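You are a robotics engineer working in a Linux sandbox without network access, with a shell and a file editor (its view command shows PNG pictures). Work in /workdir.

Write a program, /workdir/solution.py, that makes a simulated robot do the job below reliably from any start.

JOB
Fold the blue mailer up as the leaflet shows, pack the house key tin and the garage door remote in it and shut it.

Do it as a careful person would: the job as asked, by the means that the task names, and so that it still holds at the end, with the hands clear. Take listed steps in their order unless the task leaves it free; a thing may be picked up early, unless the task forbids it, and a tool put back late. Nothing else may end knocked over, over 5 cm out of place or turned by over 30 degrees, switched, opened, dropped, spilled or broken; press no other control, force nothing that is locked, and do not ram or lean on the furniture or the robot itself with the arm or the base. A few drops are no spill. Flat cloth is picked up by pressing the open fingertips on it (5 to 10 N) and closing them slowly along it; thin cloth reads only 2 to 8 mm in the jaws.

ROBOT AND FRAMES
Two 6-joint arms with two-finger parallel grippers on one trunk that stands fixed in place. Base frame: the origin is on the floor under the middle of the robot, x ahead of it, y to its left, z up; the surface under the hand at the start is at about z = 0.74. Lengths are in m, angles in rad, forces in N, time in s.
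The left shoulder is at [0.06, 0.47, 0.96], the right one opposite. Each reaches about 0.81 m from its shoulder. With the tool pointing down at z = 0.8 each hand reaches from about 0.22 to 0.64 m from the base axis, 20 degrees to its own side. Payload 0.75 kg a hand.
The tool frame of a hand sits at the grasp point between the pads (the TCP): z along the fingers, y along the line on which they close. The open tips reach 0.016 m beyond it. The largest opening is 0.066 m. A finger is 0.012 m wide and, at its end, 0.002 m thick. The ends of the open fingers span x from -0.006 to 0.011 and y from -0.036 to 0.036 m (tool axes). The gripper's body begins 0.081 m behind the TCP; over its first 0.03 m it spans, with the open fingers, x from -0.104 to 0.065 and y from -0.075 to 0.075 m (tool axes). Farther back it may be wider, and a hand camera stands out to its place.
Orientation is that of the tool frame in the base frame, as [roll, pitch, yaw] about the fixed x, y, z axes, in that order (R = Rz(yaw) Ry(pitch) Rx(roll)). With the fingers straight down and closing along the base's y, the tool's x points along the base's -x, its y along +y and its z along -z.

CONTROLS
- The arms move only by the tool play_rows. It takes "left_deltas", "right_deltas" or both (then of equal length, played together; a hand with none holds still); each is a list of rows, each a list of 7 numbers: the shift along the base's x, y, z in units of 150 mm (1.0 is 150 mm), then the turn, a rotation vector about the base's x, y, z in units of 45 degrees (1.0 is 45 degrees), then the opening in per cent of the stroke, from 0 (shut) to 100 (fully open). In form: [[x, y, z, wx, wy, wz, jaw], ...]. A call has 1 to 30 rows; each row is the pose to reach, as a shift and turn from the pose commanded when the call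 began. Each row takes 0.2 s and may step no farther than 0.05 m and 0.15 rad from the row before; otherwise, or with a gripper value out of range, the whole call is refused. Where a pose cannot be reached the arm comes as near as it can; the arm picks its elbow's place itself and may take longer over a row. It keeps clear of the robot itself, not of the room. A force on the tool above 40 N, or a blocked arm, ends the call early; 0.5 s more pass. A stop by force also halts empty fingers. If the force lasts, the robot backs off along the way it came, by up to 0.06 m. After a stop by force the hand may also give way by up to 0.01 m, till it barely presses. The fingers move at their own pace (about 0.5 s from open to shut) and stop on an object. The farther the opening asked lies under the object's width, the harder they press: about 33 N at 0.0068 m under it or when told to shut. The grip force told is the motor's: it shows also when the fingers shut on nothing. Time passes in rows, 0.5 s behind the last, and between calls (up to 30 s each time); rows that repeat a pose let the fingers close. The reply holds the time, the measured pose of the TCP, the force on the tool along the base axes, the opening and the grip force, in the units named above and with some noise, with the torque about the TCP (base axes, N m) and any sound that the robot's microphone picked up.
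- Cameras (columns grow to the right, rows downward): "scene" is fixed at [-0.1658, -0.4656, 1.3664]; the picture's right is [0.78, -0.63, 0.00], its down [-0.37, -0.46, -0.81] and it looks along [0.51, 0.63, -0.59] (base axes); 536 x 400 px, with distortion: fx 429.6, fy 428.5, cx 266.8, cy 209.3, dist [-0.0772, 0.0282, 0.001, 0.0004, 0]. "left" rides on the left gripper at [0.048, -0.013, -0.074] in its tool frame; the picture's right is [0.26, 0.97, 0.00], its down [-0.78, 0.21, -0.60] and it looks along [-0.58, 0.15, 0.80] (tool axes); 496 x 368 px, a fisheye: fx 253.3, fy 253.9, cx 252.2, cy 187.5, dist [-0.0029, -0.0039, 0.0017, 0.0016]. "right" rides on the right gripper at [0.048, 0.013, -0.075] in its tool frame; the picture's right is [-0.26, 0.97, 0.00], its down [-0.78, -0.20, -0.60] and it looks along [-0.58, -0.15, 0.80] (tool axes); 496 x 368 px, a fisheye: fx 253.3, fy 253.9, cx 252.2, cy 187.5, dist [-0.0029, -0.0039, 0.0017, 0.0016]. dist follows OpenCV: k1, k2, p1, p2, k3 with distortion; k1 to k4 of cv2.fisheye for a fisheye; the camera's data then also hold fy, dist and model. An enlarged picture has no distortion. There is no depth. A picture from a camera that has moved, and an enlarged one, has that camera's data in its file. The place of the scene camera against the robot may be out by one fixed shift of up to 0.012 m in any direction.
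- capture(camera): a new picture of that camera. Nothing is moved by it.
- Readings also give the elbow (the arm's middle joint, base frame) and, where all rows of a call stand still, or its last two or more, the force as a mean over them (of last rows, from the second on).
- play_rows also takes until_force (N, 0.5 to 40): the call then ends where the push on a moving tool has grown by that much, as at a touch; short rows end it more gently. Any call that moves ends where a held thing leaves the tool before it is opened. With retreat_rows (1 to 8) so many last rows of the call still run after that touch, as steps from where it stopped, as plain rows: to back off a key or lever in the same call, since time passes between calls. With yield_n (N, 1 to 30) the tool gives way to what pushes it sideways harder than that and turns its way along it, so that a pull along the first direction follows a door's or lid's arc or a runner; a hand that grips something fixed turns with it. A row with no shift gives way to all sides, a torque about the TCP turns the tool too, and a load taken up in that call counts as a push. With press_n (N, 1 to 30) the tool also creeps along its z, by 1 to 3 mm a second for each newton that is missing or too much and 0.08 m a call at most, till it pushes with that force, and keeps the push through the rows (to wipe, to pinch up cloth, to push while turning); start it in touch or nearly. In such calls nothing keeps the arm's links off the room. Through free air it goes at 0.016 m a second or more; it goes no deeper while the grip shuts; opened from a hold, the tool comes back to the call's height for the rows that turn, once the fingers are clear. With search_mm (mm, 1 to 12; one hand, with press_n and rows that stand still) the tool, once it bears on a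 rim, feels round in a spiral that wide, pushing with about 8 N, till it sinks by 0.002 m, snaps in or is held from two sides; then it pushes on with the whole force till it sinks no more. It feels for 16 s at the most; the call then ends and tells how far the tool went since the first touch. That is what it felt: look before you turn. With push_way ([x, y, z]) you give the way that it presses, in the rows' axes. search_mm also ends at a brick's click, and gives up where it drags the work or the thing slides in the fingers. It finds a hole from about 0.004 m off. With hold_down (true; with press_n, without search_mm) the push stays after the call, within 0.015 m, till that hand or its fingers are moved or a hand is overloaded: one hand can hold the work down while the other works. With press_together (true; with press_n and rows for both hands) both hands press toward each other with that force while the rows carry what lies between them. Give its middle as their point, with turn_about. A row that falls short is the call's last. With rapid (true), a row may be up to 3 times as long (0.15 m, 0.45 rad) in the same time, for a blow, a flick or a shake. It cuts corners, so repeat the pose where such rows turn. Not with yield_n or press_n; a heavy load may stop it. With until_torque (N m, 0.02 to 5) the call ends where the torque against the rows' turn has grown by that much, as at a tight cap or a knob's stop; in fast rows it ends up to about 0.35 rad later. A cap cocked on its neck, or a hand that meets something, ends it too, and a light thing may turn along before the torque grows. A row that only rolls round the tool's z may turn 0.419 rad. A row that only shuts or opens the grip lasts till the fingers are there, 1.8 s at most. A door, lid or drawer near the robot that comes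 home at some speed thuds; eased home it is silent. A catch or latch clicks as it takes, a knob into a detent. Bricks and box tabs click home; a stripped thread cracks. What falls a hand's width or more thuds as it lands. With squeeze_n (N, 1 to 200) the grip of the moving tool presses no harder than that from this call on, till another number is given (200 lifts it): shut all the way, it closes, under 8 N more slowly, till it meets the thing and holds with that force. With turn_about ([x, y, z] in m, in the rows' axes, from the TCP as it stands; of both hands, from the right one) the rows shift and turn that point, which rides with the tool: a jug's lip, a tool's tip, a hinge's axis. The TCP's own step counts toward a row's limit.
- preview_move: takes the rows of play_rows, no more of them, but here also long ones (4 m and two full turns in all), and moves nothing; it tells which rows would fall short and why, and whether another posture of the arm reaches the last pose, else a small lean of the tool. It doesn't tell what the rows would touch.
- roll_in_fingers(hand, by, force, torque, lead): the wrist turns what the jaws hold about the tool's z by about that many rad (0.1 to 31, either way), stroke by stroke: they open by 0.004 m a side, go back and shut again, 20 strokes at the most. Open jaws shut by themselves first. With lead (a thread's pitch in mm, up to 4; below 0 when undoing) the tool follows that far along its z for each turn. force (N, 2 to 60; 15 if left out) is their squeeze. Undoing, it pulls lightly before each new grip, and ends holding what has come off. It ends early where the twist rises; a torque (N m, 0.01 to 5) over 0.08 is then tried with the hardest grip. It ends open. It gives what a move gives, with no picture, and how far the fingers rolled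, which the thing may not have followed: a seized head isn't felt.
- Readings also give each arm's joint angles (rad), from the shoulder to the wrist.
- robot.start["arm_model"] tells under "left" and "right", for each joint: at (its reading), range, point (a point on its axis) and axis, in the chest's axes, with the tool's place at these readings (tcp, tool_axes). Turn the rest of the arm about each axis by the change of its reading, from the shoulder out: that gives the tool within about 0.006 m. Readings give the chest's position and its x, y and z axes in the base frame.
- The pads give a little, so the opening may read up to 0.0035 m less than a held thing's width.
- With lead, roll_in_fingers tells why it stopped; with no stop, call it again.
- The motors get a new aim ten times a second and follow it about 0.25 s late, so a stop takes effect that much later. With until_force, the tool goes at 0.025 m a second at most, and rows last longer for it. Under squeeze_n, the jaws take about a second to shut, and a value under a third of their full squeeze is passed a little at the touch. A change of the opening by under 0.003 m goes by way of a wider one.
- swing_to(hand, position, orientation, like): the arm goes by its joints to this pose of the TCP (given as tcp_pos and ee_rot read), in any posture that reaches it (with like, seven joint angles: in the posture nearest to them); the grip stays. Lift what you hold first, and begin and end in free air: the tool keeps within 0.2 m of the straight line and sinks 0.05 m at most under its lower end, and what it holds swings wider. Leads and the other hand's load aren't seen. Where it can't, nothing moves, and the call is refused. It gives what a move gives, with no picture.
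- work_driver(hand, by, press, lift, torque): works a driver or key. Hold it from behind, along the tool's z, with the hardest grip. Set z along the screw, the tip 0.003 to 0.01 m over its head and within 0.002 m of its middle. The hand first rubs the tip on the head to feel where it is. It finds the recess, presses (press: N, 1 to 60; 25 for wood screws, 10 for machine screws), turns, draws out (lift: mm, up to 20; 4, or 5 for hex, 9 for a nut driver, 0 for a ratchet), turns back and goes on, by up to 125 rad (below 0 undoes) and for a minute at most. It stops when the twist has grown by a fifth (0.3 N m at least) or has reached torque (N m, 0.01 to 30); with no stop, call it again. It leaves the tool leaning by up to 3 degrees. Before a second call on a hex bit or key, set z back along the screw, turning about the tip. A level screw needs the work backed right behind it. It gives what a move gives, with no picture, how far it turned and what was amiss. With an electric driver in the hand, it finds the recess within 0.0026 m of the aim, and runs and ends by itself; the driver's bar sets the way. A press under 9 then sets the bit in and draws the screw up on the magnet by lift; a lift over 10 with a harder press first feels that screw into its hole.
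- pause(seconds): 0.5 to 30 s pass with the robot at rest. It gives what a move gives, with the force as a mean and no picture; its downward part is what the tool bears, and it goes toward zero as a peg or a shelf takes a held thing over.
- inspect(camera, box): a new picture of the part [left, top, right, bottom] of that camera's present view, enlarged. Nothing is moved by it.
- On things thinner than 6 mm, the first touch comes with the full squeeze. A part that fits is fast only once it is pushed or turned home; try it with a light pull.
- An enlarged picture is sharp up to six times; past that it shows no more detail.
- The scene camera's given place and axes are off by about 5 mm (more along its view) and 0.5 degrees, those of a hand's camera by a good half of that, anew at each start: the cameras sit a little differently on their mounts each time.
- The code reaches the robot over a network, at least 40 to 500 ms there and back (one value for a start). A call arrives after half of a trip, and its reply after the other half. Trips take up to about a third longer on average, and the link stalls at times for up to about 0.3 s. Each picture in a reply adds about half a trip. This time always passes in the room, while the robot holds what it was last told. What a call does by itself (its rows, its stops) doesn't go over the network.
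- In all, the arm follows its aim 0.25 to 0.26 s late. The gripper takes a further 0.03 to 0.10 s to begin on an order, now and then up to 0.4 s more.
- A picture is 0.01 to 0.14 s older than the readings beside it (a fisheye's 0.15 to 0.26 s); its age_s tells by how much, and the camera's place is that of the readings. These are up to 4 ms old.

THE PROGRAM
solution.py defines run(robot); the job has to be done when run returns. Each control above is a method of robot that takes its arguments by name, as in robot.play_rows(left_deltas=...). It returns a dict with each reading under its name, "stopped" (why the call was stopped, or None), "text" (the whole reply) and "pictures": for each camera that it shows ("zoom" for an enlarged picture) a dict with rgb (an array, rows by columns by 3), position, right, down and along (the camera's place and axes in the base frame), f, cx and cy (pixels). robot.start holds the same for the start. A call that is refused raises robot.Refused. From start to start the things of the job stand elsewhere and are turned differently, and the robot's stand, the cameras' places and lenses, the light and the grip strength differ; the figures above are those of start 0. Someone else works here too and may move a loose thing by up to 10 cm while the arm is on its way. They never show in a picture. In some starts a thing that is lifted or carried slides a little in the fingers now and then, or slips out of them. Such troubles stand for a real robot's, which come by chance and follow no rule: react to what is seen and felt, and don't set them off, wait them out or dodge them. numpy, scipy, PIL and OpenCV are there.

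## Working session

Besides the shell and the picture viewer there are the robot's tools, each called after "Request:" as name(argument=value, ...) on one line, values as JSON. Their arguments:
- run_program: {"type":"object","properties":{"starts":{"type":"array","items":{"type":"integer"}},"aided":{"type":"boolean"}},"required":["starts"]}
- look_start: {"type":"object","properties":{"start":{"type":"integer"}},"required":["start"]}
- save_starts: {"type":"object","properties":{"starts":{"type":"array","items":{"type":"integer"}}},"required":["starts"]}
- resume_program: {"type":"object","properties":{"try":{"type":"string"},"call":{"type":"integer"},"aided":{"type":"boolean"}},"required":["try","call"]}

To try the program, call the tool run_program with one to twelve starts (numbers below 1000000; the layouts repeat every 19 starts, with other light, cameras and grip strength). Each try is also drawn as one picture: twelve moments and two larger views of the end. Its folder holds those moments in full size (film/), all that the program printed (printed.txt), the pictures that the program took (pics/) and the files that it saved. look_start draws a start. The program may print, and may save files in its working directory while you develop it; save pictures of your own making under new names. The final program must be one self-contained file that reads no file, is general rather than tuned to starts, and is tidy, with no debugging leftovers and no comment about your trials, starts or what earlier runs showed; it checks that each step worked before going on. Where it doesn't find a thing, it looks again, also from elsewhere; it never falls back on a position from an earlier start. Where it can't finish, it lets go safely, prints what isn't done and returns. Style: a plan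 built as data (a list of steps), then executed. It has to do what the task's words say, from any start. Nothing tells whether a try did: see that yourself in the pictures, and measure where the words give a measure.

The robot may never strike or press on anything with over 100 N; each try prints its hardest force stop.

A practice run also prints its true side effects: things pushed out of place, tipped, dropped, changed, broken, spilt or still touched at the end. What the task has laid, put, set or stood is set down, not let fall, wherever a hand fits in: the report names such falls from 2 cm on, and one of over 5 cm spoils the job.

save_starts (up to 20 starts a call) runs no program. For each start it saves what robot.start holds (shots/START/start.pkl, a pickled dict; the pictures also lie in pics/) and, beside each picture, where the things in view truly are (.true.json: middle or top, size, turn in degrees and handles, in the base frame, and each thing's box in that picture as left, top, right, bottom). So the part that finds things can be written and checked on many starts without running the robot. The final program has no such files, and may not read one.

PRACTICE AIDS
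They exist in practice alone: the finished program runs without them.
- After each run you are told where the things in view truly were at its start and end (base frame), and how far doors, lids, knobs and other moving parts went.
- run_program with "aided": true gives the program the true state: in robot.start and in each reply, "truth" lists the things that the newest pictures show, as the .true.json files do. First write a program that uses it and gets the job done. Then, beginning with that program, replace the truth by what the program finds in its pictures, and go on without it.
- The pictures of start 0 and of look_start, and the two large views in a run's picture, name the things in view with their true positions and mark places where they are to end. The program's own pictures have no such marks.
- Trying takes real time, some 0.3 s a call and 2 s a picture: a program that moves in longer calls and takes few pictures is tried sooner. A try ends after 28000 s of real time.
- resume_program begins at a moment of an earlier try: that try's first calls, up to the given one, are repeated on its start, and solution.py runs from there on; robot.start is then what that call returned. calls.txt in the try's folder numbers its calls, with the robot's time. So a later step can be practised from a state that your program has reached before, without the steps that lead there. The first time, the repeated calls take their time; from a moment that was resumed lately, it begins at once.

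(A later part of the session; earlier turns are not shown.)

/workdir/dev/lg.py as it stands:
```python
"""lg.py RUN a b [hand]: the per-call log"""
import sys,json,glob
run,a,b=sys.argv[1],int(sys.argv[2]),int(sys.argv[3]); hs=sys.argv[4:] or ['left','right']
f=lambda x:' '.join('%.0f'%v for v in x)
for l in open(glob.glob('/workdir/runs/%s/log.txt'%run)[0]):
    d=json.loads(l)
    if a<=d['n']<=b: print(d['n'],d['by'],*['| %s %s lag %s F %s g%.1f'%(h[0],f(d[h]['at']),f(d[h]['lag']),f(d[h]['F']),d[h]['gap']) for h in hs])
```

```bash
cd /workdir; for s in 17 8 10; do echo "--- $s"; sed -n '/== 13/,$p' runs/069_start$s/dev.txt | cut -c1-130 | head -24; done; a=$(grep "== 13" runs/069_start17/dev.txt | sed 's/.*#\([0-9]*\).*/\1/'); python3 dev/lg.py 069_start17 $((a+26)) $((a+85))
```

```text
--- 17
== 13 fold_wings #338 t615
#342 v39 settle m0.02 375 13 -9
#346 v40 raise_lid m0.04 375 13 -9 back=86 lid=-57
#355 v41 raise_lid m0.01 374 12 -10 lid=-3
#389 v42 fold_wings m0.01 367 8 -8 back=86 RW=96 lid=-10
#390 TRUE end13 LBE=89 LW=160 lid=-14 RW=99
== 14 tuck #391 t711
#393 TRUE tuck LW=167 lid=24
#395 v43 tuck m0.16 352 5 -2 lid=46(26)
#397 TRUE tuck LW=165
#399 TRUE tuck LW=162 lid=36
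#401 TRUE tuck LW=156 lid=48
#409 TRUE tuck flap=-4
#411 TRUE tuck back=91 flap=-21 lid=51
#413 TRUE tuck LW=153 lid=59
   stop #414 stopped in row 5 (left hand): the held thing left the tool; the commanded pose is now the measured one
#415 TRUE tuck flap=-8 lid=65
#420 v44 tuck m0.02 365 3 8 flap=104(-8)
#420 v45 tuck m0.02 365 3 8 flap=149(-8)
   edge shows True
#421 TRUE end14 
== 15 shut #422 t746
#430 TRUE shut LW=136 lid=60
#432 TRUE shut LW=98
--- 8
== 13 fold_wings #380 t688
#384 v46 settle m0.03 374 11 -8
#388 v47 raise_lid m0.02 373 11 -8 back=83 lid=-58
#397 v48 raise_lid m0.01 374 12 -9 lid=0
#431 v49 fold_wings m0.01 367 14 -11 back=84 RW=92 lid=-7
#432 TRUE end13 LBE=89 LW=165 lid=-10 RW=96
== 14 tuck #433 t782
#435 TRUE tuck back=88 LW=168 lid=30
#437 v50 tuck m0.15 357 13 -7 lid=48(30) LW=159(167)
#441 TRUE tuck LW=163 lid=40
#443 TRUE tuck flap=10 LW=172 lid=61
#445 TRUE tuck flap=14
#447 TRUE tuck flap=35 lid=64
#449 TRUE tuck flap=41
#451 TRUE tuck flap=68
   stop #452 stopped in row 5 (left hand): the held thing left the tool; the commanded pose is now the measured one
#453 TRUE tuck flap=57 LW=166 lid=66
#455 TRUE tuck back=91 flap=53 LW=172 lid=72
#457 TRUE tuck flap=34 LW=166
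#462 v51 tuck m0.03 400 17 2 flap=104(34)
#462 v52 tuck m0.01 400 17 2 flap=58(34)
#464 TRUE tuck lid=55
#466 v53 tuck m0.03 425 16 3 flap=55(33)
#472 TRUE tuck lid=52
--- 10
== 13 fold_wings #369 t675
#373 v45 settle m0.01 372 12 -9
#377 v46 raise_lid m0.02 374 12 -10 back=89 lid=-62
#386 v47 raise_lid m0.01 372 11 -10 lid=-4
#420 v48 fold_wings m0.02 366 9 -10 back=87 RW=96 lid=-10
#421 TRUE end13 LBE=89 LW=165 lid=-15 RW=99
== 14 tuck #422 t772
#424 TRUE tuck back=90 lid=29
#426 v49 tuck m0.17 360 8 -8 lid=44(30)
#430 TRUE tuck LW=162 lid=39
#432 TRUE tuck flap=12 LW=172 lid=58
#434 TRUE tuck flap=21
#436 TRUE tuck flap=37
#438 TRUE tuck flap=46
#440 TRUE tuck flap=67 LW=167 lid=61
   stop #441 stopped in row 1 (left hand): the held thing left the tool; the commanded pose is now the measured one
#444 TRUE tuck flap=53 lid=72
#446 TRUE tuck flap=35
#448 TRUE tuck LW=164
#451 v50 tuck m0.04 399 10 -2 flap=104(35)
#451 v51 tuck m0.01 399 10 -2 flap=46(35)
#453 TRUE tuck lid=58
#455 v52 tuck m0.03 427 7 -0 flap=55(35)
#461 TRUE tuck lid=55
364 clamp_wing | l 47 97 114 lag -1 -2 1 F 0 -0 4 g1.8 | r 60 -150 140 lag 0 -2 3 F 1 0 2 g43.9
365 clamp_wing | l 47 97 114 lag -1 -2 1 F -0 -0 4 g1.8 | r 56 -109 117 lag -1 1 -0 F -3 -3 2 g43.9
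366 clamp_wing | l 47 98 114 lag -1 -2 1 F -0 1 4 g1.8 | r 55 -43 115 lag 1 1 -3 F -3 -4 2 g24.3
367 clamp_wing | l 47 97 114 lag -1 -2 1 F -0 1 4 g1.8 | r 54 -46 113 lag 0 0 -8 F -1 1 -0 g11.8
368 clamp_wing | l 47 97 114 lag -1 -2 2 F 0 -0 4 g1.8 | r 54 -45 113 lag 1 1 -2 F 2 1 2 g11.8
369 fold_wings | l 47 97 113 lag -1 -2 1 F -0 1 0 g29.6 | r 54 -45 112 lag 1 1 -3 F 2 1 3 g11.9
370 fold_wings | l 32 139 118 lag 1 -1 2 F 4 -1 -4 g29.6 | r 54 -46 112 lag 0 0 -3 F 1 -0 2 g11.9
371 turn_wing | l 57 128 170 lag 2 -1 -1 F 1 0 -3 g29.6 | r 53 -46 111 lag -0 0 -4 F 2 -0 2 g11.9
372 turn_wing | l 53 117 153 lag -1 -0 4 F 0 1 1 g29.6 | r 53 -46 110 lag -0 0 -5 F 1 -0 3 g11.9
373 turn_wing | l 52 101 113 lag -1 -1 -4 F -5 2 0 g29.6 | r 53 -46 110 lag -0 -0 -5 F 0 -1 2 g11.9
374 pinch | l 53 99 114 lag 0 -2 -4 F -6 4 1 g2.0 | r 53 -46 110 lag -0 -0 -5 F 0 -1 1 g11.8
375 turn_wing | l 31 57 117 lag -1 0 -3 F -4 4 0 g2.1 | r 52 -46 109 lag -1 -0 -6 F -1 -0 2 g11.9
376 turn_wing | l 32 88 117 lag 0 0 -3 F 5 -3 0 g2.1 | r 53 -46 109 lag -1 -0 -6 F -1 -1 1 g11.9
377 turn_wing | l 32 90 116 lag -0 3 -4 F 2 -2 -1 g29.8 | r 53 -46 109 lag -1 -0 -6 F 1 -0 2 g11.9
378 turn_wing | l 21 99 156 lag 1 2 -6 F 4 -2 -1 g29.8 | r 53 -46 108 lag -1 -0 -6 F 1 -1 2 g11.9
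379 clamp_wing | l 0 198 193 lag 0 -2 3 F 5 -1 -1 g44.1 | r 52 -46 108 lag -1 -0 -7 F 1 -1 3 g11.9
380 flip | l -2 199 186 lag -3 1 -7 F -3 -1 1 g44.1 | r 52 -46 108 lag -1 -0 -7 F 1 -0 2 g11.9
381 clamp_wing | l 54 153 111 lag -4 -2 -11 F -3 1 2 g44.1 | r 52 -46 108 lag -1 -0 -7 F 1 0 1 g11.9
382 clamp_wing | l 61 110 114 lag 4 1 -4 F -3 2 2 g44.1 | r 52 -46 108 lag -1 -0 -7 F 0 0 1 g11.9
383 clamp_wing | l 53 47 118 lag -2 3 0 F -4 3 3 g23.9 | r 53 -47 108 lag -1 -1 -7 F -0 -1 2 g11.9
384 clamp_wing | l 52 47 118 lag -2 1 -3 F 1 -0 -1 g10.8 | r 52 -47 107 lag -1 -1 -8 F -1 -1 2 g11.5
385 clamp_wing | l 52 47 118 lag -1 1 3 F -1 1 3 g14.8 | r 52 -47 107 lag -1 -1 -8 F -0 -1 1 g11.5
386 fold_wings | l 53 47 118 lag -1 1 3 F -1 2 2 g11.6 | r 50 -107 142 lag 3 1 -2 F 2 3 -2 g38.2
387 fold_wings | l 53 47 118 lag -1 1 3 F -1 1 3 g11.6 | r 16 -144 232 lag 1 2 2 F 0 -1 -2 g66.1
388 fold_wings | l 53 47 118 lag -1 1 3 F -1 0 3 g11.6 | r 16 -144 233 lag 0 -0 1 F 1 0 -2 g66.1
391 f | l 61 50 118 lag -0 1 3 F -1 1 3 g11.6 | r 17 -139 234 lag 0 0 1 F 1 0 -1 g66.1
392 tuck | l 7 48 103 lag -3 2 5 F 1 -1 4 g11.7 | r 17 -138 235 lag 0 1 3 F 1 2 -2 g66.1
394 tuck | l 6 48 102 lag -4 2 4 F 1 -0 3 g11.7 | r 17 -138 236 lag 0 1 4 F 1 0 -1 g66.1
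396 tuck | l 25 51 102 lag -4 2 4 F -1 -0 4 g11.6 | r -22 30 193 lag -1 -2 -5 F -3 -7 -2 g0.1
398 tuck | l 26 52 100 lag -3 3 2 F 1 2 2 g11.6 | r -24 35 173 lag -4 3 5 F -2 1 7 g0.1
400 tuck | l 26 53 99 lag -3 4 1 F 0 0 3 g11.6 | r -44 29 113 lag 3 -3 -5 F 1 4 1 g0.1
402 tuck | l 26 53 99 lag -3 4 1 F 0 1 3 g11.7 | r -40 29 104 lag 4 -3 -5 F 0 2 2 g0.1
404 tuck | l 26 53 99 lag -3 4 1 F 0 0 4 g11.7 | r -38 31 100 lag 4 -4 -6 F 0 1 2 g0.1
406 tuck | l 26 53 99 lag -3 4 1 F 1 1 3 g11.9 | r -33 33 95 lag 2 -3 -5 F -1 -0 2 g0.1
408 tuck | l 27 53 99 lag -2 4 2 F 3 0 5 g12.1 | r -28 33 91 lag -2 -2 -5 F -6 -5 2 g0.1
410 tuck | l 1 50 93 lag 8 4 17 F 2 4 12 g13.1 | r -40 30 68 lag -4 -4 -9 F -3 -0 -1 g0.1
412 tuck | l -4 49 86 lag 3 3 10 F 4 -1 7 g12.4 | r -61 17 130 lag -0 -5 -12 F -1 4 -5 g0.1
414 tuck | l -7 49 80 lag -0 3 5 F -0 -1 2 g11.4 | r -53 -16 163 lag 13 95 -37 F -0 -5 0 g65.7
416 tuck | l -7 49 80 lag -0 3 5 F 1 0 -0 g11.5 | r -66 -109 197 lag 0 2 -3 F 2 4 1 g65.7
418 tuck | l -7 49 80 lag -0 3 5 F 1 -0 1 g11.5 | r -66 -109 197 lag 0 -0 -0 F 2 4 -1 g65.7
422 f | l -11 53 81 lag 0 3 5 F 0 -1 1 g11.5 | r -97 -92 197 lag 0 -1 0 F 2 3 0 g65.7
423 shut | l -11 53 81 lag 0 3 5 F 0 -0 1 g11.5 | r -4 -11 123 lag -0 -3 -6 F -5 -4 0 g0.4
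```

```bash
cd /workdir; ls; wc -l src/*.py dev/over.py; cat mk
```

```text
dev
mk
pics
runs
shots
solution.py
src
src_065
src_066
src_068
start0
  189 src/a_geom.py
  251 src/b_arm.py
  292 src/c_look.py
  670 src/d_job.py
  115 dev/over.py
 1517 total
#!/bin/bash
# mk [python lines] : development solution.py ; mk final : the real one
cd /workdir; cat src/a_geom.py src/b_arm.py src/c_look.py src/d_job.py > solution.py
[ "$1" = final ] || { cat dev/over.py; printf '%s\n' "$@"; } >> solution.py
```

```bash
cd /workdir; cat src/a_geom.py src/b_arm.py
```

```text
import re
from contextlib import suppress

import cv2
import numpy as np
from scipy.ndimage import map_coordinates
from scipy.spatial.transform import Rotation

# Lengths are in mm and angles in degrees, except for joint angles (rad).
# World: the robot's base frame with z = 0 on the table.
# Mailer frame: origin under the middle of its base, u toward the lid, v to the left.
TABLE = np.array([0.0, 0.0, 740.0])
HANDS = ("left", "right")
SIDE = {"left": 1, "right": -1}
OTHER = {"left": "right", "right": "left"}
UP = np.array([0.0, 0.0, 1.0])


class Trouble(Exception):
    """A step did not work."""


# ---------------------------------------------------------------- geometry

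def vec(*x):
    return np.array(x, float)


def heading(az):
    return vec(np.cos(np.radians(az)), np.sin(np.radians(az)), 0)


def rodrigues(w):
    return cv2.Rodrigues(np.asarray(w, float))[0]


def rotvec(R):
    return Rotation.from_matrix(R).as_rotvec()


def spin(axis, angle):
    return rodrigues(np.asarray(axis, float) * np.radians(angle))


def rz(angle):
    return spin((0, 0, 1), angle)


def wrap(angle):
    return (angle + 180) % 360 - 180


def tool(face, *leans):
    """Fingers down, hand camera on the side `face`; each (azimuth, angle) leans the tips that way."""
    R = rz(face) @ np.diag([1.0, -1.0, -1.0])
    for az, angle in leans:
        R = spin(heading(az - 90), angle) @ R
    return R


def between(tip, R, way, gap):
    """Where the middle between the fingertips is when the finger that closes along `way` is at `tip`."""
    return np.asarray(tip, float) + R[:, 1] * np.sign(R[:, 1] @ way) * gap / 2


# ---------------------------------------------------------------- the mailer

def mirrored(half):
    return half + [(u, -v) for u, v in half[::-1] if v]


def build_panels():
    """name: (parent, a point on its crease, the azimuth in which it lies from there, outline on the flat blank)"""
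    panels = {
        "base": (None, (0, 0), 0, mirrored([(-46.5, 83.2), (46.5, 83.2)])),
        "front": ("base", (-46.5, 0), 180, mirrored(
            [(-93, 0), (-94.5, 5.5), (-98.5, 9.5), (-104.3, 11), (-104.3, 80.8), (-46.5, 80.8)])),
        "back": ("base", (46.5, 0), 0, mirrored([(46.5, 80.8), (104.4, 80.8)])),
        "lid": ("back", (104.4, 0), 0, mirrored([(104.4, 72), (194.4, 72)])),
        "flap": ("lid", (194.4, 0), 0, mirrored(
            [(194.4, 67.3), (223.7, 67.3), (232, 65.4), (239.6, 61), (244.3, 53.7), (246, 45.5)])),
    }
    ear = [(102.3, 80.8), (101, 97.5), (86.5, 122.2), (53.5, 122.2), (49.7, 118), (49.7, 80.8)]
    sides = {
        "front ear": ("front", 80.8, [(-u, v) for u, v in ear]),
        "back ear": ("back", 80.8, ear),
        "outer": ("base", 83.2, [(-48, 83.2), (-48, 141.5), (48, 141.5), (48, 83.2)]),
        "top": ("%s outer", 141.5, [(-44.2, 141.5), (-44, 148.2), (44, 148.2), (44.2, 141.5)]),
        "inner": ("%s top", 148.2, [(-44, 148.2), (-41, 204), (41, 204), (44, 148.2)]),
        "wing": ("lid", 72, [(107.3, 72), (108.3, 80.7), (111.3, 88), (117, 96.4), (125, 104.7), (134, 113),
                             (144.7, 120.8), (170, 120.8), (187.3, 72)]),
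    }
    for side, s in (("left", 1), ("right", -1)):
        for name, (parent, crease, outline) in sides.items():
            panels[side + " " + name] = (parent.replace("%s", side), (0, s * crease), 90 * s,
                                         [(u, s * v) for u, v in outline])
    return panels


PANELS = build_panels()
CARD = 3.0


def panel_poses(folds):
    """For each panel the turn and shift that take it from the flat blank to its folded place."""
    poses = {"base": (np.eye(3), np.zeros(3))}
    for name, (parent, point, az, _) in PANELS.items():
        if parent:
            R, t = poses[parent]
            E, pivot = spin(heading(az - 90), folds.get(name, 0.0)), vec(*point, CARD / 2)
            poses[name] = (R @ E, t + R @ (pivot - E @ pivot))
    return poses


def tilt_of(state):
    return rodrigues(np.radians([state.get("roll", 0), state.get("pitch", 0), 0]))


def on_panel(name, u, v, folds, z=0.0):
    """Where a point of the flat blank is when it is folded."""
    R, t = panel_poses(folds)[name]
    return R @ vec(u, v, z) + t


def edge_grip(u, v, az, side):
    """A tip pose that pinches the flat blank: fingers along the azimuth, the tool's y up (side 1) or down (-1)."""
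    return vec(u, v, CARD / 2), np.c_[np.cross(UP * side, heading(az)), UP * side, heading(az)]


def folded(name, pose, folds):
    """Where a pose that rides on a panel of the flat blank is when it is folded."""
    R, t = panel_poses(folds)[name]
    return R @ pose[0] + t, R @ pose[1]


def swung(pose, pivot, axis, angle):
    E = spin(axis, angle)
    return pivot + E @ (pose[0] - pivot), E @ pose[1]


def rolled(pose, angle, rim):
    """A pose that rides on the mailer when that is rolled about a line along u, `rim` from its middle."""
    return swung(pose, vec(0, -np.sign(angle) * rim, 0), (1, 0, 0), angle)


def backed(pose, distance):
    return pose[0] - pose[1][:, 2] * distance, pose[1]


def on_arc(name, radius, angle, along):
    """The point of a panel at `radius` from its crease and `along` it, when only that crease is folded."""
    _, point, az, _ = PANELS[name]
    out, a = heading(az), np.radians(angle)
    return vec(*point, CARD / 2) + np.abs(heading(az + 90)) * along + radius * (out * np.cos(a) + vec(0, 0, np.sin(a)))


class Frame:
    """A place and turn on the table."""

    def __init__(self, x=0.0, y=0.0, yaw=0.0):
        self.origin, self.yaw, self.R = vec(x, y, 0), float(yaw), rz(yaw)

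    def world(self, p):
        return np.asarray(p, float) @ self.R.T + self.origin

    def local(self, p):
        return (np.asarray(p, float) - self.origin) @ self.R

    def near(self, other, distance, turn):
        return np.linalg.norm(self.origin - other.origin) < distance and abs(wrap(self.yaw - other.yaw)) < turn

    def carried(self, pose, goal, share):
        """A pose in this frame after riding with it `share` of the way to `goal`."""
        on_way = Frame(*(self.origin + (goal.origin - self.origin) * share)[:2],
                       self.yaw + wrap(goal.yaw - self.yaw) * share)
        return self.local(on_way.world(pose[0])), self.R.T @ on_way.R @ pose[1]


WORLD = Frame()


def hooked(name, radius, angle, along, R, lap):
    """Where a fingertip is that reaches `lap` under the edge of a panel, whichever of the two touches the other."""
    edge = on_arc(name, radius, angle, along)
    inward = (on_arc(name, 0, angle, along) - edge) / radius
    outside = (on_arc(name, radius, angle - 1, along) - edge) / np.radians(radius)
    finger = R[:, 2] / np.hypot(R[:, 2] @ inward, R[:, 2] @ outside)
    return edge + outside * (CARD / 2 + lap * max(0, finger @ outside)) \
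        + inward * lap * (finger @ inward if finger @ outside > 0 else 1)

# ---------------------------------------------------------------- the arms

JOINTS = [0, 1, 3, 4, 5, 6]
PLAY = np.radians([0.27, 1.1, 0.5, 0.4, 0.35, 0.3])   # how far friction keeps each joint behind its aim
TIP = 16.0
WIDE = 66.0
DOWN = [0, 0, -1]


def camera_pose(picture):
    axes = np.array([picture[key] for key in ("right", "down", "along")]).T
    return np.array(picture["position"]) * 1000 - TABLE, Rotation.from_matrix(axes).as_matrix()


class Arm:
    """One arm: q is read, `plan` is where it should be, `aim` is what it was told, `bias` the encoders' error."""

    def __init__(self, name, start):
        model, chest = start["arm_model"][name], np.array(start["chest position"])
        self.name = name
        self.rest = np.array(model["at"])[JOINTS]
        self.limits = np.array(model["range"])[JOINTS]
        self.points = (np.array(model["point"])[JOINTS] + chest) * 1000 - TABLE
        self.axes = np.array([a / np.linalg.norm(a) for a in np.array(model["axis"])[JOINTS]])
        self.tcp = (np.array(model["tcp"]) + chest) * 1000 - TABLE
        self.tool = Rotation.from_matrix(np.array(model["tool_axes"]).T).as_matrix()
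        self.bias, self.mount = np.zeros(6), np.zeros(6)
        self.flipped = False
        self.read(start)
        (p, R), (eye, axes) = self.pose, camera_pose(start["pictures"][name])
        self.seat = R.T @ (eye - p), R.T @ axes
        self.plan, self.aim, self.jaw = self.q.copy(), self.q.copy(), min(WIDE, self.gap)

    def read(self, reply):
        get = lambda key: np.array(reply[self.name + "_" + key])
        self.pose = get("tcp_pos") * 1000 - TABLE, Rotation.from_euler("xyz", get("ee_rot")).as_matrix()
        self.q = self.inverse(*self.pose, get("joint angles")[JOINTS])
        self.gap, self.force, self.grip = get("finger_gap") * 1000, get("ft_force"), get("finger_force")

    def chain(self, q):
        R, t, axes, points = np.eye(3), np.zeros(3), [], []
        for axis, point, turn in zip(self.axes, self.points, q - self.rest):
            axes.append(R @ axis)
            points.append(R @ point + t)
            E = rodrigues(axis * turn)
            t, R = t + R @ (point - E @ point), R @ E
        return R @ self.tcp + t, R @ self.tool, np.array(axes), np.array(points)

    def forward(self, q):
        return self.chain(q)[:2]

    def inverse(self, p, R, seed):
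        q = np.array(seed, float)
        for _ in range(60):
            at, turn, axes, points = self.chain(q)
            J = np.r_[np.cross(axes, at - points).T / 1000, axes.T]
            error = np.r_[(p - at) / 1000, rotvec(R @ turn.T)]
            step = np.linalg.solve(J.T @ J + 1e-5 * np.eye(6), J.T @ error)
            q += step / max(1, abs(step).max() / 0.3)
            if abs(step).max() < 1e-5:
                break
        return q

    def tip(self, q=None):
        """The true place of the middle between the fingertips, and the tool's true axes."""
        p, R = self.forward((self.q if q is None else q) + self.bias)
        return p + R[:, 2] * TIP, R

    def solve(self, p, R, seed=None):
        """Joint readings for a tip pose: near `seed`, or else in the usual posture."""
        if seed is not None:
            q = self.inverse(p - R[:, 2] * TIP, R, seed + self.bias)
        else:
            way = p - R[:, 2] * 200 - self.points[0]
            waist = np.arctan2(way[1], way[0]) * self.axes[0, 2]
            q = self.inverse(p - R[:, 2] * TIP, R, vec(waist, 0.6, 1.3, 0, 0.9, 0))
            if (q[4] < 0) != self.flipped:
                q[3:] = q[3] + np.pi, -q[4], q[5] + np.pi
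            q = (q + np.pi) % (2 * np.pi) - np.pi
        q = q - self.bias
        if np.linalg.norm(self.tip(q)[0] - p) > 0.5 or (q < self.limits[:, 0] + 0.02).any() \
                or (q > self.limits[:, 1] - 0.02).any():
            raise Trouble("the %s hand cannot reach %s (joints %s)" % (self.name, p.round(), np.degrees(q).round()))
        return q

    def row(self, origin, aim):
        p, R = self.forward(aim)
        row = [*(p - origin[0]) / 150, *rotvec(R @ origin[1].T) / (np.pi / 4), min(100, self.jaw / WIDE * 100)]
        return [float(x) for x in row]

    def halt(self):
        self.plan, self.aim = self.q.copy(), self.q.copy()

    def line(self, frame, waypoints, step, turn, start=None):
        """Rows (joints, opening) along straight lines through (tip, axes, opening); None keeps a value."""
        (q, jaw), rows = start or (self.plan, self.jaw), []
        p, R = self.tip(q)
        for waypoint in waypoints:
            to, axes, opening = (*waypoint, None, None)[:3]
            p1 = p if to is None else frame.world(to)
            R1 = R if axes is None else frame.R @ axes
            jaw1 = jaw if opening is None else opening
            w = rotvec(R1 @ R.T)
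            n = max(1, int(np.ceil(max(np.linalg.norm(p1 - p) / step, np.degrees(np.linalg.norm(w)) / turn))))
            for k in np.arange(1, n + 1) / n:
                q = self.solve(p + (p1 - p) * k, rodrigues(w * k) @ R, q)
                rows.append((q, jaw + (jaw1 - jaw) * k))
            p, R, jaw = p1, R1, jaw1
        return rows

    def swing(self, start, p, R, jaw):
        """Rows that go by the joints from `start` to a tip pose."""
        goal = self.solve(p, R)
        for n in range(1, 200):
            path = [start + (goal - start) * k / n for k in range(n + 1)]
            poses = [self.forward(q) for q in path]
            if all(np.linalg.norm(b[0] - a[0]) < 32 and np.linalg.norm(rotvec(b[1] @ a[1].T)) < 0.11
                   for a, b in zip(poses, poses[1:])):
                return [(q, jaw) for q in path[1:]]


class Hands:
    """Moves both arms, leading each joint by its play."""

    def __init__(self, robot):
        self.robot = robot
        self.arms = {hand: Arm(hand, robot.start) for hand in HANDS}
        self.frame = WORLD
        self.clicked = False

    def take(self, reply):
        self.clicked |= "click" in reply["text"]
        for arm in self.arms.values():
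            arm.read(reply)
        return reply

    def play(self, paths, wait=0, free=False, lead=6, **options):
        """Plays rows for one or both arms. After a `free` move the arms are taken to be where they were planned."""
        count = max(len(rows) for rows in paths.values()) + wait
        first = 0
        while first < count:
            deltas = {}
            for hand, rows in paths.items():
                arm = self.arms[hand]
                origin = arm.forward(arm.aim)
                deltas[hand + "_deltas"] = []
                for k in range(first, min(count, first + 24)):
                    q, arm.jaw = rows[min(k, len(rows) - 1)]
                    shift = np.clip((q - arm.plan) * lead, -0.7 * PLAY, 0.7 * PLAY)
                    arm.aim = q + np.clip(arm.aim - arm.plan + shift, -PLAY, PLAY)
                    arm.plan = q
                    deltas[hand + "_deltas"].append(arm.row(origin, arm.aim))
            reply = self.take(self.robot.play_rows(**deltas, **options))
            if not reply["stopped"]:
                first += 24
                continue
            for hand in paths:
                self.arms[hand].halt()
            if "left the tool" not in reply["stopped"]:
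                raise Trouble(reply["stopped"])
            first += max(1, int(re.search(r"row (\d+)", reply["stopped"]).group(1)) - 2)
        if free:
            for hand in paths:
                arm = self.arms[hand]
                arm.aim, arm.plan = arm.aim + arm.q - arm.plan, arm.q.copy()

    def go(self, ways, step=20, turn=5, **options):
        """ways: {hand: waypoints in the mailer's frame}"""
        self.play({hand: self.arms[hand].line(self.frame, w, step, turn) for hand, w in ways.items()}, **options)

    def move(self, hand, *waypoints, **options):
        self.go({hand: waypoints}, **options)

    def steer(self, hand, holder, waypoints, **options):
        """Passes the waypoints against the card's spring: what the tip falls short of one is added to the next."""
        rest, lead = self.at(holder), np.zeros(3)
        for p, *others in waypoints:
            self.move(hand, (p + lead, *others), **options)
            lead = np.clip(lead + p + self.at(holder) - rest - self.at(hand), -14, 14)
        return lead

    def together(self, stops, step, turn):
        """Both hands pass each stop, {hand: waypoint}, at the same moment."""
        paths = {hand: [] for hand in stops[0]}
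        for stop in stops:
            fine = {hand: self.arms[hand].line(self.frame, [w], step / 3, turn / 3, *paths[hand][-1:])
                    for hand, w in stop.items()}
            count = -(-max(len(rows) for rows in fine.values()) // 3)
            for hand, rows in fine.items():
                paths[hand] += [rows[-(-k * len(rows) // count) - 1] for k in range(1, count + 1)]
        self.play(paths)

    def swing(self, poses, frame=None, **options):
        """poses: {hand: tip poses (tip, axes, opening) in free air, taken in turn}"""
        frame = frame or self.frame
        paths = {}
        for hand, stops in poses.items():
            arm, rows = self.arms[hand], []
            for p, R, jaw in stops:
                rows += arm.swing(rows[-1][0] if rows else arm.plan, frame.world(p), frame.R @ R, jaw)
            paths[hand] = rows
        self.play(paths, free=True, **options)

    def take_up_play(self, hand, way, count):
        """Slowly leads the joints for a move along `way`, without moving yet."""
        arm = self.arms[hand]
        p, R = arm.tip(arm.plan)
        lead = np.clip(arm.aim - arm.plan + 6 * (arm.solve(p + self.frame.R @ way, R, arm.plan) - arm.plan), -PLAY, PLAY)
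        aims = np.linspace(arm.aim, arm.plan + lead, count + 1)[1:]
        origin = arm.forward(arm.aim)
        reply = self.take(self.robot.play_rows(**{hand + "_deltas": [arm.row(origin, aim) for aim in aims]}))
        arm.aim = aims[-1]
        if reply["stopped"]:
            arm.halt()
            raise Trouble(reply["stopped"])

    def press(self, hands, force, rows=7, **options):
        self.go({hand: [(None,)] for hand in hands}, wait=rows, press_n=force, push_way=DOWN, free=True, **options)

    def jaws(self, hand, opening, wait=2):
        self.move(hand, (None, None, opening), wait=wait)

    def flip(self, hand, p, R):
        """Takes the wrist over to its other posture, ending at a tip pose in free air."""
        arm = self.arms[hand]
        arm.flipped = not arm.flipped
        goal = arm.solve(self.frame.world(p), self.frame.R @ R)
        at, axes = arm.forward(goal)
        self.take(self.robot.swing_to(hand=hand, position=((at + TABLE) / 1000).tolist(),
                                      orientation=Rotation.from_matrix(axes).as_euler("xyz").tolist(),
                                      like=np.insert(goal, 2, 0).tolist()))
        arm.aim, arm.plan = goal, arm.q.copy()

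    def at(self, hand):
        return self.frame.local(self.arms[hand].tip()[0])

    def planned(self, hand):
        arm = self.arms[hand]
        return self.frame.local(arm.tip(arm.plan)[0])

    def pose(self, hand):
        return self.at(hand), self.frame.R.T @ self.arms[hand].tip()[1]

    def lag(self, hand):
        """How far something holds the tip off its planned place."""
        return self.at(hand) - self.planned(hand)

    def pause(self, seconds):
        self.take(self.robot.pause(seconds=seconds))
```

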